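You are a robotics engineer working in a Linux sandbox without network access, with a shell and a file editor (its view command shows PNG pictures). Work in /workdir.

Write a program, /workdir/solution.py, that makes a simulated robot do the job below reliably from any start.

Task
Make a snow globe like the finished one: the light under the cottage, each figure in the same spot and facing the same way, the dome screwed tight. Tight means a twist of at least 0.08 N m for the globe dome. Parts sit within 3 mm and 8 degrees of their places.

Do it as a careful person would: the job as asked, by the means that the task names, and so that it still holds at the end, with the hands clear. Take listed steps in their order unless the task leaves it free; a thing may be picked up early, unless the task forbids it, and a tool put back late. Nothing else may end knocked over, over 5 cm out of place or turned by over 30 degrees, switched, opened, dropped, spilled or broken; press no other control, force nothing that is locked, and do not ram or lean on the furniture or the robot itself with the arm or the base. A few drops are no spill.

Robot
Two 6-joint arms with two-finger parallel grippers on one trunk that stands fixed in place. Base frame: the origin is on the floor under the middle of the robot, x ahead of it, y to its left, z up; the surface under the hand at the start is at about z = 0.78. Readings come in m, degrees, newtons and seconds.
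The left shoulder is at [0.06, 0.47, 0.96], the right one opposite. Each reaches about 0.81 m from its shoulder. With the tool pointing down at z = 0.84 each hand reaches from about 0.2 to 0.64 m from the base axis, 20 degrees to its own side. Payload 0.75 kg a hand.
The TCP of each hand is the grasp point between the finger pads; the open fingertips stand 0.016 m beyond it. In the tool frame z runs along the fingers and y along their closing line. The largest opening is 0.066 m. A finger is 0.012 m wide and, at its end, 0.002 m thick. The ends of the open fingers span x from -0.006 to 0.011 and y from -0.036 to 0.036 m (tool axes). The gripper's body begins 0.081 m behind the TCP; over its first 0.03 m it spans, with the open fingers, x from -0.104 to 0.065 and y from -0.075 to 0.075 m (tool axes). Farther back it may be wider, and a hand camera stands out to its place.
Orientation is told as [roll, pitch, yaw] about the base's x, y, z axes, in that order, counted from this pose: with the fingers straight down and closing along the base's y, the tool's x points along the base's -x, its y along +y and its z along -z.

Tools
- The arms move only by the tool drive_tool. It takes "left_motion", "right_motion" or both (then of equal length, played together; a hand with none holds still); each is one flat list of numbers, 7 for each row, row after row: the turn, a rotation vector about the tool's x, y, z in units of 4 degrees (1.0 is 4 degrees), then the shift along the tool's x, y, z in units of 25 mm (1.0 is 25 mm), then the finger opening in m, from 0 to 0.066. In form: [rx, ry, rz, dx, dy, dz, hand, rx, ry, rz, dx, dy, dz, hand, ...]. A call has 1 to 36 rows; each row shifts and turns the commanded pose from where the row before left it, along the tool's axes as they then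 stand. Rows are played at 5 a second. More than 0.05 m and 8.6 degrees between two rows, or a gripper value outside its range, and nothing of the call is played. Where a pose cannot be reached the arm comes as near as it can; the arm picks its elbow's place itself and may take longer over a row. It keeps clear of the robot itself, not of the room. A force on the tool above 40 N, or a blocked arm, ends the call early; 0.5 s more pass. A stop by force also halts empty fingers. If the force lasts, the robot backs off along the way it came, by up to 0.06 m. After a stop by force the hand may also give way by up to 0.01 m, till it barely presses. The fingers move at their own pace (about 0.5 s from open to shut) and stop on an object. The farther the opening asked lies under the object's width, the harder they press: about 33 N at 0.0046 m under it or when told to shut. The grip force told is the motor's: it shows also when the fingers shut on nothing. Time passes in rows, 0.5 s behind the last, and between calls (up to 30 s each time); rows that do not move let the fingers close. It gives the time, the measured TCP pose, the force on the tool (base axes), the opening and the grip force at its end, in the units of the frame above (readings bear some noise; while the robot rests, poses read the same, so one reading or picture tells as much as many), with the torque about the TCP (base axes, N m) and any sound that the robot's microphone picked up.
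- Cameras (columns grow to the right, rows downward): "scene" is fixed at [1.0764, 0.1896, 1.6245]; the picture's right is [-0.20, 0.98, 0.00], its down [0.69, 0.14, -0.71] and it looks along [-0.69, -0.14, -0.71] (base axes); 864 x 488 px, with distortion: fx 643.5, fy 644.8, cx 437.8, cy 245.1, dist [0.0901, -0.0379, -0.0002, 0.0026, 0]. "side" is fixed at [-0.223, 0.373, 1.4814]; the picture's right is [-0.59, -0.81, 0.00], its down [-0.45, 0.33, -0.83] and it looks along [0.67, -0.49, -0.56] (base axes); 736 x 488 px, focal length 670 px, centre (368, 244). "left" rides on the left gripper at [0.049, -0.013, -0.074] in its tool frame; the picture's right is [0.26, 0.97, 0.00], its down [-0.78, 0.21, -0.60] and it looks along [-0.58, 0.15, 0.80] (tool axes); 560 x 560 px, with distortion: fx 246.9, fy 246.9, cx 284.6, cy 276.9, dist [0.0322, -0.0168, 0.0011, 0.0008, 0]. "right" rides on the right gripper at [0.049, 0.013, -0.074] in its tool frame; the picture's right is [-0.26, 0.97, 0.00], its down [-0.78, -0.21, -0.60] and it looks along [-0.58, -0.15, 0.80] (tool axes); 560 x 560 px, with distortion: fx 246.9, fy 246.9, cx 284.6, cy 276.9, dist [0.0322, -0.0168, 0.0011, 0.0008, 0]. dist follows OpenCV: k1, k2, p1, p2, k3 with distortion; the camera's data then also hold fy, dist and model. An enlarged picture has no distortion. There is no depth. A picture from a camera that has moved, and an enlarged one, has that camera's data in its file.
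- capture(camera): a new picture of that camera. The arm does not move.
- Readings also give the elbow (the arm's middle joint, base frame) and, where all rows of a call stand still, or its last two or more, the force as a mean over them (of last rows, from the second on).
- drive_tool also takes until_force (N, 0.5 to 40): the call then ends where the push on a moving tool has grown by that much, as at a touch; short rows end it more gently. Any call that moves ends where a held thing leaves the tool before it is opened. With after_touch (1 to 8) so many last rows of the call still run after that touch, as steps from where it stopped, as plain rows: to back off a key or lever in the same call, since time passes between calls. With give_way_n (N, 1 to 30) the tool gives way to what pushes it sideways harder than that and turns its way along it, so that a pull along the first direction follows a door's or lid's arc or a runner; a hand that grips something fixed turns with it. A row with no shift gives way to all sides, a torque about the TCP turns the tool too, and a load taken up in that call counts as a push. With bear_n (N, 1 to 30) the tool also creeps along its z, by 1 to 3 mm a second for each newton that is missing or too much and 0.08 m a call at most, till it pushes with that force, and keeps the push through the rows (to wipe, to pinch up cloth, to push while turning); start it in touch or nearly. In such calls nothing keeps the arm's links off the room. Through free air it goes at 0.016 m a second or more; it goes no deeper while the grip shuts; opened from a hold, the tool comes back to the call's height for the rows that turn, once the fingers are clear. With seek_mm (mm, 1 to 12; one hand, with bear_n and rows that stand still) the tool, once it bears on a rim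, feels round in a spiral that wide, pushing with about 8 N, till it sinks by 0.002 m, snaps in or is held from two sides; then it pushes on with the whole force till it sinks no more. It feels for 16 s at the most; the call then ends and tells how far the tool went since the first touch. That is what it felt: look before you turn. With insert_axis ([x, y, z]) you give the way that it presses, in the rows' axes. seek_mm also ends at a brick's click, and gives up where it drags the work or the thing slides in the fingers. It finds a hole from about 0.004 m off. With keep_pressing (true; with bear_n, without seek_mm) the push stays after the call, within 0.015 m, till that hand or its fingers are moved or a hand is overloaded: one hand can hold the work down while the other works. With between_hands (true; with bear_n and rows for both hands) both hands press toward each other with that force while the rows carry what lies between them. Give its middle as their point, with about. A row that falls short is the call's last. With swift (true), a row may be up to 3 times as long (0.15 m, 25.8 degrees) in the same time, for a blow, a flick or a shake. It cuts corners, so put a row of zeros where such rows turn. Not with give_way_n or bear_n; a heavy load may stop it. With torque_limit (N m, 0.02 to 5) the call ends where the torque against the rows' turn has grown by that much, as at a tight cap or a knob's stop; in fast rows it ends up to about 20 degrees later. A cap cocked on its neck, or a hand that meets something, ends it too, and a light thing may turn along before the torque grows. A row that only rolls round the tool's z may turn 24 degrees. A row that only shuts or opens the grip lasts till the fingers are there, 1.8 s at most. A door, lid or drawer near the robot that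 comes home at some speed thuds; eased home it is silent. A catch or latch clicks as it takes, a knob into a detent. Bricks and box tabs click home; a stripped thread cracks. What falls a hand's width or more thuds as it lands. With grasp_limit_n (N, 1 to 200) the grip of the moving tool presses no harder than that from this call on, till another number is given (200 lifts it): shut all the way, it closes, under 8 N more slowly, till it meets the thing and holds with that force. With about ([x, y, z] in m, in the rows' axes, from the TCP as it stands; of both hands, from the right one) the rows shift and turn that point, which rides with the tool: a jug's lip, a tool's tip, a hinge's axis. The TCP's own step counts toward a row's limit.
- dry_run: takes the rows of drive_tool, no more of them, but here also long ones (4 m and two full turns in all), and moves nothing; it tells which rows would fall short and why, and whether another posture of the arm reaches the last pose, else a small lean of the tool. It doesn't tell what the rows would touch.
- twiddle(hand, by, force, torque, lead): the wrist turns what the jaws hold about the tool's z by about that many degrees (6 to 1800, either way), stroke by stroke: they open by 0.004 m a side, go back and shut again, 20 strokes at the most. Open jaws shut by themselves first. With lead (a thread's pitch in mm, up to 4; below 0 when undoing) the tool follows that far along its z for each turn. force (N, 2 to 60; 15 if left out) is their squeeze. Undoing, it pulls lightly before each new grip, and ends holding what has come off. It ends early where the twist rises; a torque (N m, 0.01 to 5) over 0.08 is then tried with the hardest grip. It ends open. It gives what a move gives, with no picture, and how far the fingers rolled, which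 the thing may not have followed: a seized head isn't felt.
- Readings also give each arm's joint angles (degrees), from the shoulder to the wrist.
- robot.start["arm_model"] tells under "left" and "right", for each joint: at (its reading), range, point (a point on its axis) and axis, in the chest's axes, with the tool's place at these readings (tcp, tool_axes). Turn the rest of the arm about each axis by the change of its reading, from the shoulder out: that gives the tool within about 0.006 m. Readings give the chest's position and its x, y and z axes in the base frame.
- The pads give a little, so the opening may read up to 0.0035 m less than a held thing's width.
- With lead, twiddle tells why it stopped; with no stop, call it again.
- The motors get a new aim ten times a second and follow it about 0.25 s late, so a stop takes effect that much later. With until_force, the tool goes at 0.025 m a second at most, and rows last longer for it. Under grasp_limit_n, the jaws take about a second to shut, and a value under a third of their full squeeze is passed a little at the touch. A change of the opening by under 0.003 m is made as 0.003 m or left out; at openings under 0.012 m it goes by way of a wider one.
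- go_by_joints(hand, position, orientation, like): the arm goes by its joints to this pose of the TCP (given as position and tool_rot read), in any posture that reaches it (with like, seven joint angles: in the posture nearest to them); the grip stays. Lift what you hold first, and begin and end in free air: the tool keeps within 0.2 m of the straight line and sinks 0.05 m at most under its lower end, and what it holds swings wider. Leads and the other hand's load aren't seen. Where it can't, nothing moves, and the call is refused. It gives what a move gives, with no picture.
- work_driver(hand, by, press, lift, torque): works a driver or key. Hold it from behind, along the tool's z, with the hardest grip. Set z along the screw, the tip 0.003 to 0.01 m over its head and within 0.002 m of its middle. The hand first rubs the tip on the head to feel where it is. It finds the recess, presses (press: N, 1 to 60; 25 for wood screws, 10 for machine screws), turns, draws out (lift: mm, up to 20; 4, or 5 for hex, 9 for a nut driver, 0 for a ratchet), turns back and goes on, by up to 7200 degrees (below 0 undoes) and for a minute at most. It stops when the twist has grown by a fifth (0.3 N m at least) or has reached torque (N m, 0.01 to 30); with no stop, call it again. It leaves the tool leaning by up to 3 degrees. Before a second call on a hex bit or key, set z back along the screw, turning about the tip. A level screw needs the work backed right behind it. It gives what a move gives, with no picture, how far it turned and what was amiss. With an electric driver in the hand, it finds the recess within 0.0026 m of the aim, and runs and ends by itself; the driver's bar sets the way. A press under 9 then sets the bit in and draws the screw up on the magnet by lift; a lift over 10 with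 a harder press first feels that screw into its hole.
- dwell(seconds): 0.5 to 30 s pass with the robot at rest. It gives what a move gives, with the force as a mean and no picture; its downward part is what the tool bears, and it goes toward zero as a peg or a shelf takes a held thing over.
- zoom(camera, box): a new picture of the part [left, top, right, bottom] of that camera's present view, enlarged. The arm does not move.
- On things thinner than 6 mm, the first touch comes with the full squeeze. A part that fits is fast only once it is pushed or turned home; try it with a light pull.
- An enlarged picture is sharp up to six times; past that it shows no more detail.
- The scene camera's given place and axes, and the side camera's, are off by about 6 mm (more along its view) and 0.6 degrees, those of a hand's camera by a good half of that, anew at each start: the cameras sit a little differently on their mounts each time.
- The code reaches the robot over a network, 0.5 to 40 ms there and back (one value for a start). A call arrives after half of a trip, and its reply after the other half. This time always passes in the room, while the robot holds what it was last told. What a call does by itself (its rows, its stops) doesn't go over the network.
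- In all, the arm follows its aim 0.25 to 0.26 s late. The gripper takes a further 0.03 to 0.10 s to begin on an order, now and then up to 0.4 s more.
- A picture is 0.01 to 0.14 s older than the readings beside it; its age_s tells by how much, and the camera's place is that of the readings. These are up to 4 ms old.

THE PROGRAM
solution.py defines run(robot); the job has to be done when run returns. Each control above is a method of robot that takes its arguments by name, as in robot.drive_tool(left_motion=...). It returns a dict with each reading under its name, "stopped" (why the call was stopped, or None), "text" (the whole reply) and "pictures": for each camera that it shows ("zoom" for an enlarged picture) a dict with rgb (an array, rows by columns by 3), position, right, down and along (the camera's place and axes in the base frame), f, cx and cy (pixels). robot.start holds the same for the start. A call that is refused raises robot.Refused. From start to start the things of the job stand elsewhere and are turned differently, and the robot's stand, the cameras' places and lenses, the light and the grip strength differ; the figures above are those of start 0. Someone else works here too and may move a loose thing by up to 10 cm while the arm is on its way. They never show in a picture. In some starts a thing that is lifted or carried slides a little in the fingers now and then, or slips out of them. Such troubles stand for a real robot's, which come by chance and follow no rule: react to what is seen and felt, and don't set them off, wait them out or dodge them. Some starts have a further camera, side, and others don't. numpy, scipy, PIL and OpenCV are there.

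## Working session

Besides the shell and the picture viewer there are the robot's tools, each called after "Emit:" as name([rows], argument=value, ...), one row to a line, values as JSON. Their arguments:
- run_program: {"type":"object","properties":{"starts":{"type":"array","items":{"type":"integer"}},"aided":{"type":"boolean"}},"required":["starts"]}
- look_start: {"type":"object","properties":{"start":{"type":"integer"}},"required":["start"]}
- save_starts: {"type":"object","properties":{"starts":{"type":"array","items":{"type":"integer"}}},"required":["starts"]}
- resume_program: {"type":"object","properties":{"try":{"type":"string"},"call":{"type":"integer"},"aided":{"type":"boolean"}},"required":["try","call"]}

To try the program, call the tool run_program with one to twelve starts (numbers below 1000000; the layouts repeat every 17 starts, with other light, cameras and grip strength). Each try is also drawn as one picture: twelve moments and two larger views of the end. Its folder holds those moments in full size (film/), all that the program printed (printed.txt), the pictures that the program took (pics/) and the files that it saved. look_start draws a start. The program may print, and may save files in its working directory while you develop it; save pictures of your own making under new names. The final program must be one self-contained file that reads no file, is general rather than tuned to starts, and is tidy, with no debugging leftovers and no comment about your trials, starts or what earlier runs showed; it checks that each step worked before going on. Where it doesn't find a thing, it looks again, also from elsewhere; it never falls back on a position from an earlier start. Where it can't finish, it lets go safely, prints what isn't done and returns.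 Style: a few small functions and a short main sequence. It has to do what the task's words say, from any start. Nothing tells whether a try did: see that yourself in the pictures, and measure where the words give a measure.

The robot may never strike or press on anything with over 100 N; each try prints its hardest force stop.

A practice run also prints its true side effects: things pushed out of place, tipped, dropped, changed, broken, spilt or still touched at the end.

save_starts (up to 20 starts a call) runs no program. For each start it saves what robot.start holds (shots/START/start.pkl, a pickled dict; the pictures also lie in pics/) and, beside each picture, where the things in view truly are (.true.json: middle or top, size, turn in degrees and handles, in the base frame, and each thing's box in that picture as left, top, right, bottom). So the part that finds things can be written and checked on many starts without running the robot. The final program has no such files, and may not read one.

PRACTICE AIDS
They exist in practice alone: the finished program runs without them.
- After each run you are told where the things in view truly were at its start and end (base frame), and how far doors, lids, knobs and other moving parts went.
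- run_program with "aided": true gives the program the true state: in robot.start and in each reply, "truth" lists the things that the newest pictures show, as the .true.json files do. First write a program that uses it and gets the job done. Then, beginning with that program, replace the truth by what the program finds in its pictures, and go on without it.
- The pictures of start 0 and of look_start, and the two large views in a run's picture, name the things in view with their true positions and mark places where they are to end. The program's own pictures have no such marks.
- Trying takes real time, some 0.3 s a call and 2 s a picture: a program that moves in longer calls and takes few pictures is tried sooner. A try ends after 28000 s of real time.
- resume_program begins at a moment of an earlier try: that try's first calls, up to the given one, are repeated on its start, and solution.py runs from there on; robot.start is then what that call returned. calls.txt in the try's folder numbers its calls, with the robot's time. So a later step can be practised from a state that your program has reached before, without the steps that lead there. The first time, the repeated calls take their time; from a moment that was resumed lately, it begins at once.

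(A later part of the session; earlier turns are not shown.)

```bash
cd /workdir && ls . src dev | head -120 | tr '\n' ' '; wc -l src/*; sed -n 1,420p solution.py
```

```text
.: dev old pics runs shots solution.py src start0  dev: __pycache__ brief.sh build.py cam0.py cast.pkl cock.py col.pkl collect.py core.py core_old.py data.py domes.sh dv.py ed.py emu.py ex.py full.py harness.py hd.py judge.py kin.pkl lagx.py lanx.py last.sh lib0.py m1.png m2.jpg m2.png m3.png mont.py pecks.sh plot.py probe.py res.sh scenes.py shapes0.py sol_048.py sol_055.py sol_068.py sol_073.py sol_080.py sol_084.py sol_087.py sol_089.py sol_096.py sol_aided.py sv.py t1.py t10.py t11.py t12.py t13.py t14.py t15.py t16.py t17.py t18.py t19.py t2.py t20.py t21.py t22.py t23.py t24.py t25.py t25b.py t26.py t27.py t28.py t29.py t3.py t30.py t31.py t31b.py t31c.py t32.py t32b.py t33.py t34.py t35.py t36.py t37.py t38.py t39.py t4.py t40.py t41.py t42.py t43.py t44.py t45.py t46.py t47.py t48.py t49.py t5.py t50.py t51.py t52.py t53.py t54.py t55.py t6.py t60.py t61.py t62.py t63.pkl t63.py t64.npy   194 src/a_geom.py
  220 src/b_view.py
   34 src/c_kin.py
  168 src/d_arm.py
  180 src/e_plan.py
  273 src/f_bench.py
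  314 src/g_skills.py
   87 src/h_main.py
 1470 total
"""Assemble a snow globe: find the parts by fitting their outlines to pictures, seat them one by one
under the hand's camera, and screw the dome tight."""

import collections
import itertools
import operator

import cv2
import numpy as np
from scipy.spatial import ConvexHull
from scipy.spatial.transform import Rotation

MM, TABLE = 0.001, 0.78
X, Y, Z = np.eye(3)
inv = np.linalg.inv
norm = np.linalg.norm
first = operator.itemgetter(0)


# ---------------------------------------------------------------- poses (4 x 4 matrices)

def pose(p=(0, 0, 0), R=np.eye(3)):
    T = np.eye(4)
    T[:3, :3], T[:3, 3] = R, p
    return T


def turn(axis, degrees):
    return pose(R=cv2.Rodrigues(np.radians(degrees) * np.asarray(axis, float))[0])


def raised(T, height):
    return pose(height * Z) @ T


def rotvec(T):
    return Rotation.from_matrix(T[:3, :3]).as_rotvec()


def place(T, points):
    return points @ T[:3, :3].T + T[:3, 3]


def unit(v):
    return v / (norm(v, axis=-1, keepdims=True) + 1e-12)


def nudged(T, step):
    """T shifted by step[:3] and turned about its own origin by step[3:], in outer axes."""
    return pose(T[:3, 3] + step[:3], cv2.Rodrigues(np.array(step[3:], float))[0] @ T[:3, :3])


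def step_to(A, B):
    return np.r_[B[:3, 3] - A[:3, 3], rotvec(B @ inv(A))]


def angle(a, b):
    return np.degrees(np.arccos(np.clip(unit(a) @ unit(b), -1, 1)))


def heading(v):
    return np.degrees(np.arctan2(v[1], v[0]))


# ---------------------------------------------------------------- shapes

class Shape:
    """A body made of convex pieces (colour, corners in mm), with points along its edges."""

    def __init__(self, *pieces, spacing=0.8):
        self.pieces, self.planes, rows = pieces, [], []
        for k, (_, corners) in enumerate(pieces):
            hull = ConvexHull(np.array(corners, float) * MM)
            faces = hull.equations
            self.planes.append(faces[np.unique(faces.round(5), axis=0, return_index=True)[1]])
            for i, c in itertools.product(range(len(faces)), range(3)):
                j = hull.neighbors[i, c]
                if j > i and faces[i, :3] @ faces[j, :3] < 0.99999:
                    a, b = hull.points[np.delete(hull.simplices[i], c)]
                    n = max(1, round(norm(b - a) / (spacing * MM)))
                    rows += [[*(a + (b - a) * (s + 0.5) / n), *unit(b - a), *faces[i, :3], *faces[j, :3], k]
                             for s in range(n)]
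        rows = np.array(rows)
        colours = np.array([colour for colour, _ in pieces])[rows[:, 12].astype(int)]
        seam = np.zeros(len(rows), bool)
        for (colour, _), planes in zip(pieces, self.planes):
            for one, other in (rows[:, 6:9], rows[:, 9:12]), (rows[:, 9:12], rows[:, 6:9]):
                seam |= (colours == colour) & (depth(planes, rows[:, :3] + (0.4 * one - 0.1 * other) * MM) < 0)
        self.points, self.along, self.left, self.right = np.split(rows[~seam, :12], 4, axis=1)
        self.colours = colours[~seam]
        self.corners = np.vstack([corners for _, corners in pieces]) * MM
        self.middle = (self.corners.min(0) + self.corners.max(0)) / 2
        self.radius = norm(self.corners - self.middle, axis=1).max()

    def hides(self, eye, points):
        """Which of the points (own frame) cannot be seen from the eye."""
        hidden = np.zeros(len(points), bool)
        for planes in self.planes:
            start = planes[:, :3] @ eye[:, None] + planes[:, 3:] + 0.03 * MM
            rate = planes[:, :3] @ (points - eye).T
            at = -start / np.where(abs(rate) < 1e-12, 1e-12, rate)
            hidden |= np.where(rate < 0, at, 0).max(0) < np.where(rate >= 0, at, 1).min(0).clip(max=1)
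        return hidden

    def outline(self, T, eye, others=()):
        """The visible edges at pose T: points, outward and lengthwise directions, colours, and which are creases."""
        own_eye = place(inv(T), eye)
        ray = self.points - own_eye
        a, b = (ray * self.left).sum(1), (ray * self.right).sum(1)
        crease = (a < 0) & (b < 0) & ((self.left * self.right).sum(1) < 0.75)
        keep = np.flatnonzero((a * b < 0) | crease)
        keep = keep[~self.hides(own_eye, self.points[keep])]
        for shape, U in others:
            keep = keep[~shape.hides(place(inv(U), eye), place(inv(U) @ T, self.points[keep]))]
        out = unit(np.cross(self.along[keep], ray[keep]))
        out *= np.sign((out * (self.left + self.right)[keep]).sum(1) + 1e-9)[:, None]
        return (place(T, self.points[keep]), out @ T[:3, :3].T, self.along[keep] @ T[:3, :3].T,
                self.colours[keep], crease[keep])


def depth(planes, points):
    """Roughly how far the points lie outside a convex piece (below 0: inside)."""
    return (points @ planes[:, :3].T + planes[:, 3]).max(-1)


def lathe(*rings, at=(0, 0), sides=36):
    a = np.linspace(0, 2 * np.pi, sides, endpoint=False)
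    return np.vstack([np.c_[at[0] + r * np.cos(a), at[1] + r * np.sin(a), z + 0 * a] for r, z in rings])


def hoop(inner, outer, height, sides=48):
    corners = lathe((inner, 0), (inner, height), (outer, 0), (outer, height), sides=sides).reshape(4, sides, 3)
    return [corners[:, [k - 1, k]].reshape(-1, 3) for k in range(sides)]


def box(xs, ys, zs):
    return np.array(list(itertools.product(xs, ys, zs)))


def slab(half, *xz):
    return np.array([(x, y, z) for x, z in xz for y in (-half, half)])


def fir(*tiers):
    return Shape(("tan", lathe((3.2, 0), (4, 0.8), (4, 9.5))), ("tan", lathe((8, 9.5), (8, 19.5))),
                 *[("green", lathe((r, z), (r, z + 3), (top_r, top_z))) for r, z, top_r, top_z in tiers])


FINGER = np.array([[16, 0, 9.3, 0, 1.85], [-25, -14.5, 17.7, 3.9, 19.3], [-75, -22, 34, 3, 32]])  # z, x span, y span


def fingers(gap, stages=2):
    """The two fingers in the tool's frame; with one stage, only their well-known outer ends."""
    cuts = [[box((a, b), side * (gap / MM / 2 + np.array([c, d])), [z]) for z, a, b, c, d in FINGER] for side in (-1, 1)]
    return Shape(*[("black", np.vstack(cut[k:k + 2])) for cut in cuts for k in range(stages)], spacing=stages ** 4)


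DEER_SIDE = [
    [(-11.4, 13.3), (-8.4, 13.3), (-7.7, 24.3), (-10.5, 24.3)], [(-6.4, 13.3), (-3.6, 13.3), (-4.1, 24.3), (-6.7, 24.3)],
    [(1.2, 13.3), (4.1, 13.3), (4.3, 24.3), (1.6, 24.3)], [(6.5, 13.3), (9.3, 13.3), (8.3, 24.3), (5.5, 24.3)],
    [(-10.5, 24.1), (8.3, 24.3), (9.5, 28.8), (8.8, 31.1), (4.6, 33.2), (-7.7, 32.8), (-10.7, 30.3), (-11.3, 27.8)],
    [(4.6, 33.2), (7.3, 39.6), (10.3, 40), (10.7, 35.6), (8.8, 31.1)],
    [(10.3, 40), (14.7, 38.8), (15.5, 36.9), (14.2, 35.1), (10.7, 35.6)],
    [(3.8, 46.5), (4.9, 47.1), (8.7, 40.8), (7.3, 39.6)], [(11.1, 46.6), (12.3, 46.1), (10.3, 40), (8.7, 40.8)],
    [(-14, 32.7), (-13, 33.9), (-9.4, 31.8), (-11, 29.8)]]
SHAPES = {
    "light": Shape(("pale", lathe((7.2, 0), (8, 0.8), (8, 16))), ("yellow", lathe((4, 16), (4, 21), (2, 24)))),
    "cottage": Shape(("red", box((-18, 18), (-14, 14), (0, 26))),
                     ("white", np.vstack([box((-19, 19), (-16, 16), (26, 26.4)), box((-19, 19), [0], [41])]))),
    "tall fir": fir((12.9, 19.5, 7.05, 38.17), (10.57, 38.17, 4.56, 56.83), (7.69, 56.83, 0.7, 75.5)),
    "small fir": fir((10.91, 19.5, 5.95, 30.83), (8.93, 30.83, 3.87, 42.17), (6.55, 42.17, 0.6, 53.5)),
    "lantern": Shape(("black", lathe((3.2, 0), (4, 0.8), (4, 9.5))), ("black", lathe((7, 9.5), (7, 17.5), (3, 20.5))),
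                     ("black", lathe((3, 20.5), (3, 48.5))), ("yellow", lathe((6, 48.5), (6, 57.5))),
                     ("black", lathe((7, 57.5), (7, 59.5), (1, 65.5)))),
    "deer": Shape(("brown", box((-7, 7), (-4, 4), (0, 9.5))), ("brown", box((-13, 13), (-4, 4), (9.5, 13.4))),
                  *[("brown", slab(4, *corners)) for corners in DEER_SIDE]),
    "board": Shape(("wood", box((-85, 85), (-62.5, 62.5), (15.8, 16))),
                   ("brown", box((-84.8, 84.8), (-62.3, 62.3), (0, 15.9))), spacing=3),
    "dome": Shape(*[("gold", arc) for arc in hoop(55.6, 60, 11.2)],
                  ("gold", lathe((13.1, 123.4), (13.1, 137.3), (7, 141), sides=108)), spacing=3.5),
    "plinth": Shape(("red", lathe((66, 0), (66, 5), sides=72)), ("red", lathe((63, 5), (63, 10), (61, 25), sides=72)),
                    ("white", lathe((54.05, 35.9), (54.05, 36), sides=72)),
                    *[("hole", lathe((4.25, 36), (4.25, 36.02), at=at, sides=24)) for at in ((-36, 8), (36, 8), (22, -30))],
                    ("hole", box((-21.25, -6.75), (-32.25, -23.75), (36, 36.02))),
                    ("white", box((-18.4, 18.4), (7.6, 36.4), (36, 36.02))), spacing=1.5),
}
SEATS = {  # where each part's foot belongs in the plinth's frame, as in the finished globe
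    "light": (0, 22, 25), "cottage": (0, 22, 32), "tall fir": (-36, 8, 26.5), "small fir": (36, 8, 26.5),
    "deer": (-14, -28, 26.5), "lantern": (22, -30, 26.5), "dome": (0, 0, 25)}
RIMS = {"light": 7, "cottage": 4, "dome": 11}      # how deep each goes into the plinth (mm); pegs go 9.5 mm deep
THREAD, PITCH = 6.5 * MM, 4 * MM                   # how high above its seat the loose dome rests, and its way in one turn
SHAPES["sample"] = Shape(*SHAPES["plinth"].pieces[:2], ("gold", lathe((60, 25), (60, 36.2), sides=48)),
                         ("white", lathe((54, 36.2), (54, 36.3))),
                         ("gold", SHAPES["dome"].pieces[-1][1][::3] + 25 * Z), spacing=2)


# ---------------------------------------------------------------- pictures and pose fitting

TINTS = {  # ln(red / green), ln(blue / green), how far each may be off, and the range of brightness
    "white": (-0.015, 0.015, 0.08, 0.1, 110, 999), "pale": (0.025, -0.025, 0.11, 0.14, 40, 999),
    "black": (0.04, -0.03, 0.18, 0.2, 1, 110), "hole": (0, 0, 9, 9, 1, 170),
    "red": (0.95, -0.03, 0.55, 0.2, 25, 999), "green": (-0.42, -0.33, 0.27, 0.26, 9, 999),
    "yellow": (0.12, -0.72, 0.16, 0.33, 80, 999), "gold": (0.15, -0.6, 0.16, 0.35, 45, 999),
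    "tan": (0.13, -0.26, 0.12, 0.15, 45, 999), "pane": (0.1, -0.56, 0.18, 0.42, 60, 999),
    "brown": (0.3, -0.32, 0.26, 0.33, 9, 175), "wood": (0.2, -0.34, 0.12, 0.2, 55, 999)}

MAST = np.array([-0.2, 0])


class View:
    """One picture with its camera, whose pose is `frame` and whose colour cast is `cast`."""

    def __init__(self, picture, cast=(1, 1, 1)):
        self.rgb = cv2.GaussianBlur(np.asarray(picture["rgb"], np.float32), (0, 0), 0.7)
        balanced, glare = self.rgb / np.float32(cast), self.rgb > 248       # values at the camera's limit may truly be higher
        self.logs = np.log(np.where(glare, balanced.max(2, keepdims=True), balanced) + 8).transpose(2, 0, 1)
        self.red_glare = glare[..., 0] & ~glare[..., 2]
        self.frame = pose(picture["position"], np.c_[picture["right"], picture["down"], picture["along"]])
        self.f = np.array([picture["f"], picture.get("fy", picture["f"])])
        self.centre = np.array([picture["cx"], picture["cy"]])
        self.k1, self.k2 = picture.get("dist", (0, 0))[:2]
        self.size = np.array(self.rgb.shape[1::-1])
        self.tints = {}

    @property
    def eye(self):
        return self.frame[:3, 3]

    def pixels(self, points):
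        x, y, z = np.tensordot(self.frame[:3, :3], points - self.eye, (0, -1))
        z = z.clip(0.005)
        r = ((x * x + y * y) / (z * z)).clip(max=3)
        scale = (1 + self.k1 * r + self.k2 * r * r) / z
        return np.stack([self.centre[0] + self.f[0] * scale * x, self.centre[1] + self.f[1] * scale * y], -1)

    def pixel_size(self, point):
        return max((point - self.eye) @ self.frame[:3, 2], 0.02) / self.f[0]

    def shows(self, points, margin=2):
        """Which of the points lie in the picture, and not behind the robot's mast."""
        uv, ways, to_mast = self.pixels(points), unit((points - self.eye)[..., :2]), MAST - self.eye[:2]
        hidden = (to_mast[0] > 0) & (abs(ways @ [to_mast[1], -to_mast[0]]) < 0.034)
        return ((uv > margin) & (uv < self.size - 1 - margin)).all(-1) & ~hidden

    def sample(self, image, points, border=cv2.BORDER_CONSTANT):
        """The image's values at a two-dimensional array of points in space."""
        uv = self.pixels(points).astype(np.float32) - 0.5
        return cv2.remap(image, uv[..., 0], uv[..., 1], cv2.INTER_LINEAR, borderMode=border)

    def colours(self, points):
        """The colours at a list of points, each as a multiple of its green."""
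        rgb = self.sample(self.rgb, points[None])[0] + 20
        return rgb / rgb[:, 1:2]

    def tint(self, colour):
        """For each pixel: how well it suits the colour (0 to 1), and its own colour on a scale where 1 is a clear step."""
        if colour not in self.tints:
            u, v, du, dv, dark, bright = TINTS[colour]
            r, g, b = self.logs
            r = r + self.red_glare * (g + u - r).clip(0, 0.12)
            light = self.rgb.max(2) + 1
            miss = ((r - g - u) / du) ** 2 + ((b - g - v) / dv) ** 2
            suits = 1 / (1 + miss ** 3 + (dark / light) ** 8 + (light / bright) ** 8)
            self.tints[colour] = np.dstack([suits, np.sqrt(self.rgb) / 3])
        return self.tints[colour]


def enlarged(robot, camera, view, points, margin):
    """A new picture of the part of the camera's view that holds the points, with a margin (m) round them."""
    uv = view.pixels(points).clip(0, view.size)
    span = np.ptp(uv, axis=0) + 2 * margin / view.pixel_size(points.mean(0))
    half = view.size * np.clip((span / view.size).max(), 1 / 6, 1) / 2
    centre = ((uv.min(0) + uv.max(0)) / 2).clip(half, view.size - half)
    return robot.zoom(camera=camera, box=np.r_[centre - half, centre + half].round().tolist())["pictures"]["zoom"]


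def pasted(pictures, size, scale):
    """One picture, enlarged by scale, made of several of the same camera."""
    whole = {key: value * scale if key in ("f", "cx", "cy") else value for key, value in pictures[0].items()}
    canvas = np.zeros((round(size[1] * scale), round(size[0] * scale), 3), np.uint8)
    for part in pictures:
        s = whole["f"] / part["f"]
        shift = [whole[c] - s * part[c] + (s - 1) / 2 for c in ("cx", "cy")]
        cv2.warpAffine(part["rgb"], np.c_[s * np.eye(2), shift], canvas.shape[1::-1], canvas, borderMode=cv2.BORDER_TRANSPARENT)
    return {**whole, "rgb": canvas}


def grid(reach, step, a=X, b=Y):
    s = np.arange(-round(reach / step), round(reach / step) + 1) * step
    return (s[:, None, None] * a + s[:, None] * b).reshape(-1, 3)


def match(view, shape, poses, shifts, grain, others=()):
    """Of all the poses, each shifted in all the ways, the one whose outline best parts its colours from the rest."""
    best = 0.0, poses[0]
    for T in poses:
        points, out, _, colours, crease = shape.outline(T, view.eye, others)
        score, total, counted = np.zeros(len(shifts)), 0, view.shows(points) & ~crease
        for colour in set(colours[counted]):
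            k = np.flatnonzero((colours == colour) & counted)
            weight, k = min(len(k), 40) ** 0.5, k[::len(k) // 40 + 1]
            inner, outer = (view.sample(view.tint(colour), points[k] + s * out[k] + shifts[:, None]) for s in (-grain, grain))
            contrast = np.sqrt((inner - outer) ** 2 @ np.ones(4, np.float32)).clip(max=1)
            score += weight * np.log(0.02 + (inner[..., 0] * (0.2 + 0.8 * contrast)).mean(1))
            total += weight
        if total and np.exp(score.max() / total) > best[0]:
            best = np.exp(score.max() / total), pose(shifts[score.argmax()]) @ T
    return best


def edge_candidates(view, outline, reach):
    """For each outline point, offsets (m) of the picture's edges across it, and how well each suits."""
    points, out, along, colours, crease = outline
    pixel = view.pixel_size(points.mean(0))
    n = int(np.clip(reach / pixel, 4, 80)) + 3
    offsets = np.arange(-n, n + 1) * pixel
    across = points[:, None] + out[:, None] * offsets[:, None]
    rgb = np.mean([view.sample(view.rgb, across + s * pixel * along[:, None], cv2.BORDER_REPLICATE) for s in (-1.5, 0, 1.5)], 0)
    slope = norm(rgb[:, 2:] - rgb[:, :-2], axis=2) / np.sqrt(rgb[:, 1:-1].mean(2) + 20)
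    before, mid, after = slope[:, 1:-3], slope[:, 2:-2], slope[:, 3:-1]
    shift = 0.5 * (before - after) / np.minimum(before - 2 * mid + after, -1e-6)
    sharp = (mid - 0.5 * (slope[:, :-4] + slope[:, 4:])).clip(0) * ((mid > before) & (mid >= after))
    tint = np.zeros(across.shape[:2])
    for colour in set(colours):
        tint[colours == colour] = view.sample(view.tint(colour), across[colours == colour])[..., 0]
    inner, outer = tint[:, :-6], tint[:, 6:]
    suits = np.where(crease[:, None], np.maximum(inner, outer), inner * (1 - 0.3 * outer))
    return offsets[3:-3] + pixel * shift.clip(-0.5, 0.5), sharp ** 2 / (sharp ** 2 + 0.3 ** 2) * (0.1 + 0.9 * suits), pixel


def refine(view, shape, T, spread, reach=2 * MM, others=(), pivot=None):
    """Fit the shape's pose to the picture's edges. `spread` is how far T may be off (mm x 3, degrees x 3) at the pivot,
    or else at its origin. Gives the pose and the share of its outline that was found."""
    start, share, lever = T, 0.0, np.eye(6)
    lever[:3, 3:] = 0 if pivot is None else np.cross(np.eye(3), pivot - T[:3, 3]).T
    prior = lever.T @ np.diag((np.array(spread) * np.r_[MM, MM, MM, np.radians([1, 1, 1])]) ** -2.0) @ lever
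    for width in reach * np.array([1, 0.6, 0.3, 0.12, 0.05]):
        outline = shape.outline(T, view.eye, others)
        outline = [a[view.shows(outline[0])] for a in outline]
        points, out, crease = outline[0], outline[1], outline[4]
        if (~crease).sum() < 12:
            return start, 0.0
        offsets, weight, pixel = edge_candidates(view, outline, 2 * width)
        J = np.c_[out, np.cross(points - T[:3, 3], out)]
        step, drift = np.zeros(6), step_to(start, T)
        for sigma in np.maximum(width * np.linspace(0.7, 0.35, 6), 0.8 * pixel):
            w = weight * np.exp(-0.5 * ((offsets - (J @ step)[:, None]) / sigma) ** 2)
            w /= (w.sum(1, keepdims=True) + 0.15) * (sigma + 0.1 * MM) ** 2 * len(points) / 100
            step = np.linalg.solve(J.T @ (J * w.sum(1)[:, None]) + prior, J.T @ (w * offsets).sum(1) - prior @ drift)
        T = nudged(T, step)
        near = abs(offsets - (J @ step)[:, None]) < pixel + 0.15 * MM
        share = (weight * near).max(1)[~crease].mean()
    return T, share


def seen(share, through_glass):
    """Whether so much of an outline was found that the thing counts as seen."""
    return share >= (0.17 if through_glass else 0.25)


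def support(view, shape, T, others=()):
    """How well the picture bears out a pose: the length of the edges that are found in it, times their share."""
    outline = shape.outline(T, view.eye, others)
    if len(outline[0]) < 3:
        return 0.0
    offsets, weight, pixel = edge_candidates(view, outline, 0)
    lengths = norm(np.cross(outline[2], unit(outline[0] - view.eye)), axis=1)
    return ((weight * (abs(offsets) < pixel + 0.15 * MM)).max(1) @ lengths) ** 2 / lengths.sum()


# ---------------------------------------------------------------- finding things

Kind = collections.namedtuple("Kind", "colour grain least yaws lying")
KINDS = {  # telling colour, search step, the share that must be seen, yaws to try, and how else it may lie (turns about x and y)
    "sample": Kind("gold", 2.5 * MM, 0.26, [0], []),        # first, so that its parts are not taken for the loose ones
    "plinth": Kind("white", 2.5 * MM, 0.28, range(0, 360, 6), []),
    "dome": Kind("gold", 2.5 * MM, 0.28, [0], []),
    "board": Kind("wood", 3 * MM, 0.42, range(0, 180, 3), []),
    "cottage": Kind("red", 1.5 * MM, 0.5, range(0, 180, 10), [(137.4, 0), (85.6, 0), (0, 87.8)]),
    "tall fir": Kind("green", 1.5 * MM, 0.44, [0], [(0, 97.1)]),
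    "small fir": Kind("green", 1.5 * MM, 0.44, [0], [(0, 99.9)]),
    "lantern": Kind("yellow", 1.2 * MM, 0.44, [0], [(0, 90)]),
    "deer": Kind("brown", 1.2 * MM, 0.44, range(0, 360, 10), [(90, 0), (-90, 0)]),
    "light": Kind("yellow", 1.2 * MM, 0.44, [0], [(0, 90)])}


def resting(name, xy, level, lying=(0, 0), yaw=0):
    """The pose of a thing that rests at this level with its middle over xy."""
    T = turn(Z, yaw) @ turn(X, lying[0]) @ turn(Y, lying[1])
    corners = place(T, SHAPES[name].corners)
    return pose([*(xy - place(T, SHAPES[name].middle)[:2]), level - corners[:, 2].min()]) @ T


def facing(view, T):
    """The cottage's pose, turned so that its window is on the side where it is seen; None if no long wall tells."""
    for U in (T, T @ turn(Z, 180)):
        window = place(U, np.array([7, -14, 14]) * MM + grid(4 * MM, MM, X, Z))
        if unit(window[0] - view.eye) @ U[:3, 1] > 0.22:
            pane, wall = (view.sample(view.tint(colour), window[None])[..., 0].mean() for colour in ("pane", "red"))
            if pane > 0.3 or wall > 0.6:
                return U if pane > 0.3 else U @ turn(Z, 180)
    return None


def faced(name, view, T):
    """A thing's pose, put right if it is the cottage and the view shows it the other way round."""
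    U = facing(view, T) if name == "cottage" else None
    return T if U is None else U


def spun(name, T, degrees):
    """The thing's pose turned about the upright through its middle."""
    middle = place(T, SHAPES[name].middle)
    return pose(middle) @ turn(Z, degrees) @ pose(-middle) @ T


# ---------------------------------------------------------------- arm kinematics

UPPER, FOREARM, HAND, WIDEST = 0.3059, 0.3, 0.2, 0.066
LIMITS = np.array([[-170, -170, 26, -130, 12, -168], [170, -11, 150, 130, 122, 168]])      # well inside the joints' ranges
```

```bash
cd /workdir && sed -n 420,900p solution.py
```

```text
LIMITS = np.array([[-170, -170, 26, -130, 12, -168], [170, -11, 150, 130, 122, 168]])      # well inside the joints' ranges
SPAN = 0.5945                      # the wrist's distance from the shoulder with the elbow a little past its limit
DOWN = np.diag([-1.0, 1, -1, 1])
ALONG_HAND = pose(R=[[0, 0, 1], [0, 1, 0], [-1, 0, 0]])


def forward(shoulder, q):
    """The tool's pose for the angles (degrees) of waist, upper arm, elbow, forearm roll, wrist and hand roll."""
    return (pose(shoulder) @ turn(Z, q[0]) @ turn(Y, q[1]) @ pose(X * UPPER) @ turn(Y, q[2]) @ pose(X * FOREARM)
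            @ turn(X, q[3]) @ turn(Y, q[4]) @ turn(X, q[5]) @ pose(X * HAND) @ ALONG_HAND)


def inverse(shoulder, T):
    """The joint angles for one or many tool poses, and the wrist's distance from the shoulder."""
    wrist = T[..., :3, 3] - HAND * T[..., :3, 2] - shoulder
    span = norm(wrist, axis=-1)
    waist = np.arctan2(wrist[..., 1], wrist[..., 0])
    elbow = np.arccos(((span ** 2 - UPPER ** 2 - FOREARM ** 2) / (2 * UPPER * FOREARM)).clip(-1, 1))
    upper = -np.arcsin(wrist[..., 2] / span) - np.arctan2(FOREARM * np.sin(elbow), UPPER + FOREARM * np.cos(elbow))
    fore = Rotation.from_euler("ZY", np.stack([waist, upper + elbow], -1)).as_matrix()
    W = np.swapaxes(fore, -1, -2) @ T[..., :3, :3] @ ALONG_HAND[:3, :3].T
    q = [waist, upper, elbow, np.arctan2(W[..., 1, 0], -W[..., 2, 0]), np.arccos(W[..., 0, 0].clip(-1, 1)),
         np.arctan2(W[..., 0, 1], W[..., 0, 2])]
    return np.degrees(np.stack(q, -1)), span


def tool_pose(position, yaw, lean=0.0):
    """Fingers down, turned by yaw and leaning forward (away from the camera's side) by lean."""
    return pose(position) @ turn(Z, yaw) @ turn(Y, -lean) @ DOWN


# ---------------------------------------------------------------- one arm

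class Trouble(Exception):
    """A step did not work out."""


LAG = np.array([[-0.06, -1.6, -0.7, -0.05, -0.4, -0.06],    # command minus reading of a joint that turns down
                [0.06, 0.6, 0.45, 0.05, 0.25, 0.06]])       # and of one that turns up, in degrees
DOUBT = np.diag([1.0, 0.7, 0.7, 2.5, 2.0, 1.5]) ** 2        # how far the joints' readings may be off
GIVE = np.array([1, 1, 1, 3, 3, 3])                         # how soft the joints are, one against another


class Arm:
    """Steers one arm by its joints, making up for their friction and for the errors of their readings."""

    def __init__(self, robot, side):
        self.robot, self.side = robot, side
        chest = pose(robot.start["chest position"], np.transpose(robot.start["chest axes"]))
        self.base = place(chest, np.array(robot.start["arm_model"][side]["point"][1]))
        self.forget()
        self.way = np.zeros(6, int)
        self.trim = np.zeros(3)                                 # how far beyond a pose it has to aim
        self.opening = WIDEST
        self.load, self.held = None, None                       # the part in the fingers and its pose in the tool's frame
        self.note(robot.start)
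        self.aim = self.read.copy()
        self.lens = View(robot.start["pictures"][side])
        self.mount = inv(self.tool) @ self.lens.frame
        grey = box((0, 3, 6), np.array([-1, 1]) * (self.gap / MM / 2 + 11), range(-36, -15, 2)) * MM    # points on the fingers
        self.cast = np.median(self.lens.colours(place(self.tool, grey)), 0)

    def forget(self):
        """Drop all that calibration has taught."""
        self.shoulder = self.base.copy()                        # where it is in the scene camera's reckoning
        self.offsets, self.doubt = np.zeros(6), DOUBT.copy()    # true minus read joint angles, and their covariance
        self.camera_shift = np.zeros(3)                         # true minus given place, in tool axes
        self.ready = False

    def note(self, reply):
        R = Rotation.from_euler("xyz", reply[self.side + "_tool_rot"], degrees=True).as_matrix()
        self.read = inverse(self.base, pose(reply[self.side + "_position"], R) @ DOWN)[0]
        self.gap = reply[self.side + "_grip_width"]
        self.reply = reply

    @property
    def joints(self):
        return self.read + self.offsets

    @property
    def tool(self):
        return forward(self.shoulder, self.joints)

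    def solve(self, T):
        """The joint angles for a pose, which is drawn in toward the shoulder if it lies too far off."""
        wrist = T[:3, 3] - HAND * T[:3, 2] - self.shoulder
        share = np.sqrt(max(SPAN ** 2 - wrist[2] ** 2, 0.01)) / norm(wrist[:2])
        return inverse(self.shoulder, pose(wrist * [1, 1, 0] * min(share - 1, 0)) @ T)[0]

    def screens(self):
        """What the hand hides from its camera."""
        return [(fingers(self.gap), self.tool)] + ([(SHAPES[self.load], self.tool @ self.held)] if self.load else [])

    def play(self, aims, pace=1.0, **options):
        """Lead the command through these joint angles; a stop by the robot raises Trouble."""
        rows = []
        for aim in aims:
            line = [forward(self.shoulder, q) for q in np.linspace(self.aim, aim, 9)]
            steps = np.array([step_to(a, b) for a, b in zip(line, line[1:])])
            count = 8 * max(norm(steps[:, :3], axis=1).max() / 0.04, norm(steps[:, 3:], axis=1).max() / 0.14) / pace
            line = [forward(self.shoulder, q) for q in np.linspace(self.aim, aim, int(count) + 2)]
            for step in (inv(a) @ b for a, b in zip(line, line[1:])):
                rows.append([*np.degrees(rotvec(step)) / 4, *step[:3, 3] / 0.025, self.opening])
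            self.aim = np.array(aim)
        for k in range(0, len(rows), 36):
            motion = {self.side + "_motion": np.ravel(rows[k:k + 36]).tolist()}
            self.note(self.robot.drive_tool(**motion, **options))
            if self.reply["stopped"] or "out of reach" in self.reply["text"]:
                self.aim = self.read.copy()
                raise Trouble(f"the {self.side} arm was stopped: {self.reply['stopped'] or 'out of reach'}")

    def follow(self, path, pace=1.0):
        """Go from the first of these true joint angles through the rest, taking up each joint's friction before it turns."""
        aims, here = [], path[0] - self.offsets
        for there in np.clip(path[1:], LIMITS[0] - 4, LIMITS[1] + 4) - self.offsets:
            self.way = np.where(abs(there - here) > 0.03, there > here, self.way).astype(int)
            lag = LAG[self.way, range(6)]
            if abs(here + lag - (aims or [self.aim])[-1]).max() > 0.2:
                aims.append(here + lag)
            aims.append(there + lag)
            here = there
        self.play(aims + aims[-1:], pace)

    def glide(self, *stops, pace=0.4):
        """Go through these poses in straight lines."""
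        start = pose(self.trim) @ self.tool
        path = [self.solve(start)]
        for T in stops:
            T = pose(self.trim) @ T
            step = step_to(start, T)
            shares = np.linspace(0, 1, int(norm(step[:3]) / 0.02) + 2)[1:]
            path += [self.solve(nudged(start, s * step)) for s in shares]
            start = T
        self.follow(path, pace)

    def alight(self, T, within, tries=5, hop=6 * MM):
        """Come down to a pose in free air, again and again until the tool, or its load's foot, rests near enough to it."""
        for _ in range(tries):
            self.glide(raised(T, hop), T, pace=0.15)
            miss = ((T - self.tool) @ (self.held if self.load else pose()))[:3, 3]
            self.trim = (self.trim + 0.6 * miss).clip(-7 * MM, np.array([7, 7, 14]) * MM)
            if norm(miss * [1, 1, 0.45]) < within:
                return

    def press(self, depth):
        """Push straight down on what the tool rests on, as if to go this much deeper. Gives the joint angles aimed at."""
        here = self.solve(pose(self.trim) @ self.tool)
        lever = np.array([(self.tool - forward(self.shoulder, self.joints + e))[2, 3] for e in 0.1 * np.eye(6)]) / 0.1
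        there = here + depth * GIVE * lever / (GIVE @ lever ** 2)
        self.follow([here, there], pace=0.2)
        return there

    def nudge(self, shift):
        """Shift the command a little, keeping up whatever push it has."""
        self.play([self.solve(pose(shift) @ forward(self.shoulder, self.aim))] * 2, pace=0.05)

    def grip(self, opening, **options):
        self.opening = float(np.clip(opening, 0, WIDEST))
        self.play([self.aim] * 3, **options)

    def relax(self):
        """Stop pushing in any direction."""
        self.play([self.read + LAG.mean(0)])

    def look(self, points, margin):
        """A picture from the hand's camera, enlarged round the points."""
        camera = self.tool @ pose(self.camera_shift)
        self.lens.frame = camera @ self.mount
        view = View(enlarged(self.robot, self.side, self.lens, points, margin), self.cast)
        view.frame = camera @ inv(forward(self.base, self.read)) @ view.frame
        return view

    def find_fingers(self):
        """Learn where the camera truly sits from how it sees the fingers."""
        shots, fits = [], []
        for opening in (0.042, 0.054, WIDEST):
            self.grip(opening)
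            view = self.look(self.tool[None, :3, 3], 0.055)
            view.frame = inv(self.tool) @ view.frame
            shots.append((view, fingers(self.gap, 1)))
        spread, (right, down, along) = (4, 4, 4, 0.3, 0.3, 0.3), view.frame[:3, :3].T
        for shot, distance in itertools.product(shots, np.arange(-15, 16, 2.5) * MM):
            T = match(*shot, [pose(distance * along)], grid(12 * MM, MM, right, down), MM)[1]
            fits.append(refine(*shot, T, spread, 2 * MM)[0])
        best = max(fits, key=lambda T: sum(support(*shot, T) for shot in shots))
        self.camera_shift -= np.median([refine(*shot, best, spread, MM)[0][:3, 3] for shot in shots], 0)

    def calibrate(self, T):
        """Learn the joints' offsets from a thing, seen at pose T, that truly stands level on the table."""
        own = inv(self.tool) @ T
        miss = lambda q: (forward(self.shoulder, q) @ own)[[0, 1, 2], [2, 2, 3]] - [0, 0, TABLE]
        H = np.array([miss(self.joints + 0.1 * e) - miss(self.joints) for e in np.eye(6)]).T / 0.1
        self.doubt += 0.1 ** 2 * np.eye(6)
        gain = self.doubt @ H.T @ inv(H @ self.doubt @ H.T + np.diag([0.005, 0.005, 0.5 * MM]) ** 2)
        self.offsets -= gain @ miss(self.joints)
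        self.doubt -= gain @ H @ self.doubt
        return self.tool @ own


# ---------------------------------------------------------------- planning

RISE, PLAY = 85 * MM, 12 * MM      # how high the hand hovers over its work, and how much wider than a part it opens
RELAY = 6.0                        # what setting a part down on the way costs
ROUND = ("light", "tall fir", "small fir", "lantern", "dome")
GLASS = Shape(*[("glass", lathe((r, 0), (r, z), sides=18)) for r, z in ((61, 92), (52, 108), (38, 122))], spacing=99)
BODY = np.array([[x, y, -98, 19] for x in np.linspace(-88, 52, 6) for y in np.linspace(-58, 58, 5)]
                + [[0, 0, z, 42] for z in (-140, -170, -200)] + [[49, 0, -80, 20]]) * MM


class Room:
    """The things as a height map that tells how much free space there is beside any point."""

    def __init__(self, bodies, board):
        self.board = board
        self.big_things = [place(T, shape.corners) for shape, T in bodies if shape.radius > 50 * MM]
        prisms = [place(T, np.array(corners) * MM) for shape, T in bodies for _, corners in shape.pieces]
        height = np.full((900, 450), TABLE, np.float32)
        for corners in sorted(prisms, key=lambda c: c[:, 2].max()):
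            cv2.fillConvexPoly(height, cv2.convexHull(self.cells(corners)), round(corners[:, 2].max(), 3))
        self.levels = np.unique(height)
        self.gaps = np.array([np.uint8(2 * cv2.distanceTransform(np.uint8(height < level), cv2.DIST_L2, 3).clip(0, 125))
                              for level in [*self.levels, 9]])

    @staticmethod
    def cells(points):
        return np.round((points[..., :2] + [0, 0.9]) / (2 * MM)).clip(0, [449, 899]).astype(np.int32)

    def clearance(self, centres, radii, headroom):
        """The least gap (mm) beside any ball of each set of balls."""
        cell = self.cells(centres)
        level = np.searchsorted(self.levels, centres[..., 2] - radii - headroom)
        return (self.gaps[level, cell[..., 1], cell[..., 0]] - radii / MM).min(-1)


def arm_balls(arm, tools, gap, load=np.zeros((0, 3))):
    """Balls that cover fingers, hand, forearm and load at each of the tool's poses."""
    balls = [*BODY, *np.c_[load, np.zeros(len(load))]]
    for z in (16, 13, 9, 4, -2, -9, -17, -25, -40, -55, -70):
        a, b, c, d = (np.interp(-z, -FINGER[:, 0], column) for column in FINGER[:, 1:].T)
        r = (d - c) / 2
        balls += [np.array([x, side * (gap / MM / 2 + c + r), min(z, 16 - r), r]) * MM
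                  for x in np.linspace(a + r, b - r, 3) for side in (-1, 1)]
    balls = np.array(balls)
    waist, upper = np.radians(inverse(arm.shoulder, tools)[0][:, :2].T)
    elbow = arm.shoulder + UPPER * np.c_[np.cos(waist) * np.cos(upper), np.sin(waist) * np.cos(upper), -np.sin(upper)]
    wrist = tools[:, :3, 3] - HAND * tools[:, :3, 2]
    forearm = np.linspace(elbow, wrist, 7, axis=1)
    hand = balls[:, :3] @ tools[:, :3, :3].transpose(0, 2, 1) + tools[:, None, :3, 3]
    return np.concatenate([hand, forearm], 1), np.r_[balls[:, 3], [35 * MM] * 7]


def strain(arm, room, tools, gap, heights=(0, 1, 0.5, 0.25, 0.1)):
    """How awkward each tool pose is, with the way straight up from it; infinite where it cannot be had."""
    cost = np.zeros(len(tools))
    for height in heights:
        k = np.flatnonzero(np.isfinite(cost))
        poses = raised(tools[k], height * RISE)
        q = inverse(arm.shoulder, poses)[0] if len(k) else np.zeros((0, 6))
        slack = np.minimum(q - LIMITS[0], LIMITS[1] - q).min(1)
        cost[k[slack <= 0]] = np.inf
        k, poses, elbow, slack = (column[slack > 0] for column in (k, poses, q[:, 2], slack))
        if len(k) == 0:
            break
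        free = room.clearance(*arm_balls(arm, poses, gap), 0.5 * MM)
        awkward = 8 / (slack + 2) + ((52 - elbow).clip(0) / 9) ** 2 + 12 / free.clip(1)
        cost[k] = np.maximum(cost[k], np.where(free > 1.5, awkward, np.inf))
    return cost


def effort(arm, room, parts, tools, gap):
    """What it costs to work on a part at each pair of poses: by the hand's lean, the arm's strain and the camera's view."""
    lean = np.degrees(np.arctan2(-tools[:, 2, 0], -tools[:, 2, 2]))
    cost = np.where((abs(tools[:, 2, 1]) < 0.25) & (abs(lean) < 72), ((lean - 10) / 28) ** 2 + ((lean - 10) / 36) ** 4, np.inf)
    k = np.isfinite(cost)
    sightline = np.linspace((parts[k] + tools[k])[:, :3, 3] / 2, (tools[k] @ arm.mount)[:, :3, 3], 12, axis=1)
    cost[k] += strain(arm, room, tools[k], gap) + (3 - room.clearance(sightline, 0, 0)).clip(0) * 2
    return cost


def travel(arm, room, goal):
    """Swing the arm to the pose `goal`, no higher than it takes to pass over everything."""
    load = place(arm.held, SHAPES[arm.load].corners[::3]) if arm.load else np.zeros((0, 3))
    ends = [arm.joints, arm.solve(goal)]
    for height in np.arange(min(arm.tool[2, 3], goal[2, 3]), 1.2, 0.015):
        over = [arm.solve(raised(T, max(height - T[2, 3], 0))) for T in (arm.tool, goal)]
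        over = [(q + (end - q + 180) // 360 * 360).clip(LIMITS[0] - 4, LIMITS[1] + 4) for q, end in zip(over, ends)]
        tools = np.array([forward(arm.shoulder, q) for q in np.linspace(*over, 40)])
        if room.clearance(*arm_balls(arm, tools, max(arm.gap, arm.opening), load), 10 * MM).min() > 15:
            break
    arm.follow([ends[0], *np.repeat(over, 2, axis=0), ends[1]], pace=0.6 if arm.load else 1.0)
    arm.aim += 0.4 * (arm.read + LAG[arm.way, range(6)] - arm.aim)      # the reckoning of the command drifts otherwise


GRIPS = {  # the closing line's direction, the width across it, the pads' x and z (mm), the least lean, and how poor a hold it is
    "light": [(0, 16, 0, 13, 0, 0)],
    "cottage": [(90, 38, 0, 22, 0, 0), (0, 31, 0, 22, 0, 2), (90, 36, 0, 11, 0, 4)],
    "tall fir": [(0, 25.8, 0, 20, 0, 0), (0, 21.1, 0, 38.7, 0, 8)],
    "small fir": [(0, 21.8, 0, 20, 0, 0), (0, 17.9, 0, 31.3, 0, 8)],
    "lantern": [(0, 14, 0, 17, 0, 0)],
    "deer": [(0, 8, -1, 23, 0, 0), (0, 8, -1, 30, 0, 2), (90, 21, -1, 25, 60, 4)],
    "dome": [(0, 26.2, 0, 129, 0, 0)]}
Move = collections.namedtuple("Move", "arm grasp width start goal final")


def grasp_pose(x, z, yaw, lean, beyond=5, across=3):
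    """The tool's pose in a part's frame, with the finger tips reaching `beyond` mm past the point (x, 0, z)."""
    return tool_pose(np.array([x, 0, z]) * MM, yaw, lean) @ pose(np.array([-across, 0, beyond - 16]) * MM)


def grasps(name):
    """All the ways to hold a part: the tool's poses in its frame, the widths held, and how poor a hold each is."""
    flips = [0] if name in ROUND else [0, 180]
    rows = [(grasp_pose(x, z, yaw + flip, lean, beyond), width * MM, poorness + 2.0 * (beyond < 5))
            for yaw, width, x, z, least, poorness in GRIPS[name]
            for flip, lean, beyond in itertools.product(flips, range(-180, 180, 10), (5, 1.5)) if abs(lean) >= least]
    return [np.array(column) for column in zip(*rows)]


def spins(name):
    """The turns about its own axis that make no difference to a part."""
    return np.array([turn(Z, a) for a in (range(0, 360, 15) if name in ROUND else [0])])


def access(arm, room, name, rests):
    """For each resting pose and each grasp: the least cost, and which of the part's spins gives it."""
    holds, widths, _ = grasps(name)
    parts = (np.array(rests)[:, None] @ spins(name)).reshape(-1, 4, 4)
    costs = (effort(arm, room, parts, parts @ hold, width + PLAY).reshape(len(rests), -1) for hold, width in zip(holds, widths))
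    least, which = zip(*[(np.float32(cost.min(1)), np.uint8(cost.argmin(1))) for cost in costs])
    return np.transpose(least), np.transpose(which)


def relays(room, name, spacing=40 * MM):
    """Poses in which a part may be set down among the other things, or on the board, to be taken again in another way."""
    (near, right, _), (far, left, _) = np.percentile(np.vstack(room.big_things), [0, 100], axis=0)
    spots = list(box(np.arange(near + 0.02, far - 0.01, spacing), np.arange(right + 0.1, left + 0.1, spacing), [TABLE]))
    if room.board is not None and name != "dome":
        spots += list(place(room.board, box((-55, -27, 0, 27, 55), [0], [16]) * MM))
    ways = [(lying, yaw) for lying in [(0, 0), *KINDS[name].lying]
            for yaw in ([0] if name in ROUND and lying == (0, 0) else range(0, 360, 45))]
    rests = []
    for way in ways:
        span = norm(place(resting(name, np.zeros(2), 0, *way), SHAPES[name].corners)[:, :2], axis=1).max() / MM
        rests += [resting(name, spot[:2], spot[2], *way) for spot in spots if room.clearance(spot[None], 0, -2 * MM) > span + 15]
    return rests


def easiest(arm, room, goals):
    """Of these poses for the held part, the one that the arm brings it to most easily, or None."""
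    goals = (np.reshape(goals, (-1, 1, 4, 4)) @ spins(arm.load)).reshape(-1, 4, 4)
    cost = effort(arm, room, goals, goals @ inv(arm.held), arm.gap + PLAY)
    return goals[cost.argmin()] if np.isfinite(cost).any() else None


def plan(arms, room, name, start, seat, failed):
    """The first move of the easiest way that takes a part to its seat, by way of the table if need be; None if there is none.
    Grasps like those of the moves that have failed count as harder."""
    holds, widths, poorness = grasps(name)
    rests = [start, raised(seat, 5 * MM if name == "light" else 0)]
    for spacing, enough in (None, RELAY + 2), (40 * MM, np.inf), (17 * MM, np.inf):
        rests[2:] = relays(room, name, spacing) if spacing else []
        costs, which = (np.array(a) for a in zip(*[access(arm, room, name, rests) for arm in arms]))
        for move in failed:
            costs[arms.index(move.arm)] += 1.5 * ((holds * move.grasp)[:, :3, :3].sum((1, 2)) > 2.9)
        to_go = np.where(np.arange(len(rests)) == 1, 0, np.inf)
        for _ in range(4):
            onward = costs + poorness + to_go[:, None]
            to_go[2:] = (costs + onward.min(1, keepdims=True)).min((0, 2))[2:] + RELAY
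        total = costs[:, 0] + onward.min(1)
        if total.min() < enough:
            break
    if not np.isfinite(total.min()):
        return None
    a, g = np.unravel_index(total.argmin(), total.shape)
    n = onward[a, :, g].argmin()
    taken_at, left_at = spins(name)[which[a, [0, n], g]]
    return Move(arms[a], holds[g], widths[g], start @ taken_at, (seat if n == 1 else rests[n]) @ left_at, n == 1)


# ---------------------------------------------------------------- what is where

PARKED = {"left": np.array([10.0, -105, 105, 0, 75, 0]), "right": np.array([-15.0, -105, 105, 0, 75, 0])}


def fixed_camera(pictures):
    """The camera to watch the scene with: the side camera only if there is one that shows much more of the table's middle."""
    shown = lambda camera: View(pictures[camera]).shows([0.41, -0.1, TABLE] + grid(0.32, 0.01, X / 2, Y)).mean()
    return "side" if "side" in pictures and shown("side") > shown("scene") + 0.1 else "scene"


class Bench:
    """The two arms, and the shapes and poses of the things on the table."""

    def __init__(self, robot):
        self.robot = robot
        self.arms = [Arm(robot, side) for side in PARKED]
        self.camera = fixed_camera(robot.start["pictures"])
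        self.scene = View(robot.start["pictures"][self.camera])
        neutral = np.ones((100, 3))                     # these votes decide where the cameras share little of their view
        self.cast = np.median(np.vstack([neutral, *map(self.compare_colours, self.arms)]), 0)
        self.shapes, self.things, self.done = dict(SHAPES), {}, []
        self.failed = collections.defaultdict(list)     # for each part, the moves that went wrong
        self.doubted = collections.defaultdict(list)    # for each thing, the poses in which it was thought to be, in vain

    def compare_colours(self, arm):
        """The scene camera's colour cast at each point of the table that the hand's camera shows too."""
        points = AREA.reshape(-1, 3)[::11]
        casts = self.scene.colours(points) / arm.lens.colours(points) * arm.cast
        return casts[self.scene.shows(points) & arm.lens.shows(points)]

    def look(self, points, margin):
        """A picture from the scene camera, enlarged round the points."""
        return View(enlarged(self.robot, self.camera, self.scene, points, margin), self.cast)

    def seat(self, name):
        return self.things["plinth"] @ pose(np.array(SEATS[name]) * MM)

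    def covered(self):
        """Whether the dome lies on the plinth."""
        return {"dome", "plinth"} <= set(self.things) and norm((self.things["dome"] - self.seat("dome"))[:3, 3]) < 20 * MM

    def lose(self, name, why):
        self.doubted[name].append(self.things.pop(name))
        raise Trouble(f"the {name} {why}")

    def figures(self):
        """The parts that have been seated on the plinth, the dome aside."""
        return [name for name in self.done if name in SEATS and name != "dome"]

    def count(self, done):
        """Take note of the steps that are done. The seated figures belong to the plinth's shape from then on."""
        self.done = done
        pieces = [(colour, np.add(corners, SEATS[name])) for name in self.figures() for colour, corners in SHAPES[name].pieces]
        self.shapes["plinth"] = Shape(*SHAPES["plinth"].pieces, *pieces, spacing=1.5)
        self.things = {name: T for name, T in self.things.items() if name not in self.figures()}

    def room(self, without=None):
        things = {name: T for name, T in self.things.items() if name != without}
        domed = {"dome": 0, "sample": 25 * MM}
        return Room([(self.shapes[name], T) for name, T in things.items()]
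                    + [(GLASS, T @ pose(domed[name] * Z)) for name, T in things.items() if name in domed], things.get("board"))

    def screens(self, name, T, eye):
        """The other things that may hide some of a thing at pose T from the eye."""
        ray, near = place(T, self.shapes[name].middle) - eye, []
        for other, U in self.things.items():
            to_other = place(U, self.shapes[other].middle) - eye
            aside = to_other - ray * np.clip(to_other @ ray / (ray @ ray), 0, 1)
            if other != name and norm(aside) < self.shapes[name].radius + self.shapes[other].radius:
                near.append((self.shapes[other], U))
        return near

    def park(self):
        for arm in self.arms:
            if abs(arm.joints - PARKED[arm.side]).max() > 8:
                travel(arm, self.room(), forward(arm.shoulder, PARKED[arm.side]))


# ---------------------------------------------------------------- searching the table

AREA = np.dstack(np.broadcast_arrays(*np.ogrid[0.17:0.69:0.002, -0.66:0.42:0.002], TABLE))
BOARD_HOLES = np.array([(0, 35), (0, -35), (55, -35), (-55, 35)]) * MM


def patch(name):
    """The points of a thing that bear its telling colour."""
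    shape, colour = SHAPES[name], KINDS[name].colour
    return shape.points[(shape.colours == colour) & (shape.points[:, 2] > 0.1 * (colour == "gold"))]


def blobs(view, name):
    """The points at which the thing's telling colour stands out, the strongest first."""
    spots, sigma = AREA + Z * patch(name)[:, 2].mean(), 0.7 * patch(name).std(0).mean() / (2 * MM)
    tint = view.sample(view.tint(KINDS[name].colour), spots)
    near, wide = (cv2.GaussianBlur(tint, (0, 0), s) for s in (sigma, 3 * sigma))
    heat = near[..., 0] * norm(near - wide, axis=2).clip(max=1)
    peaks = (heat == cv2.dilate(heat, np.ones((9, 9)))) & (heat > 0.02)
    return spots[peaks][np.argsort(-heat[peaks])]


def ray_at(eye, point, z):
```

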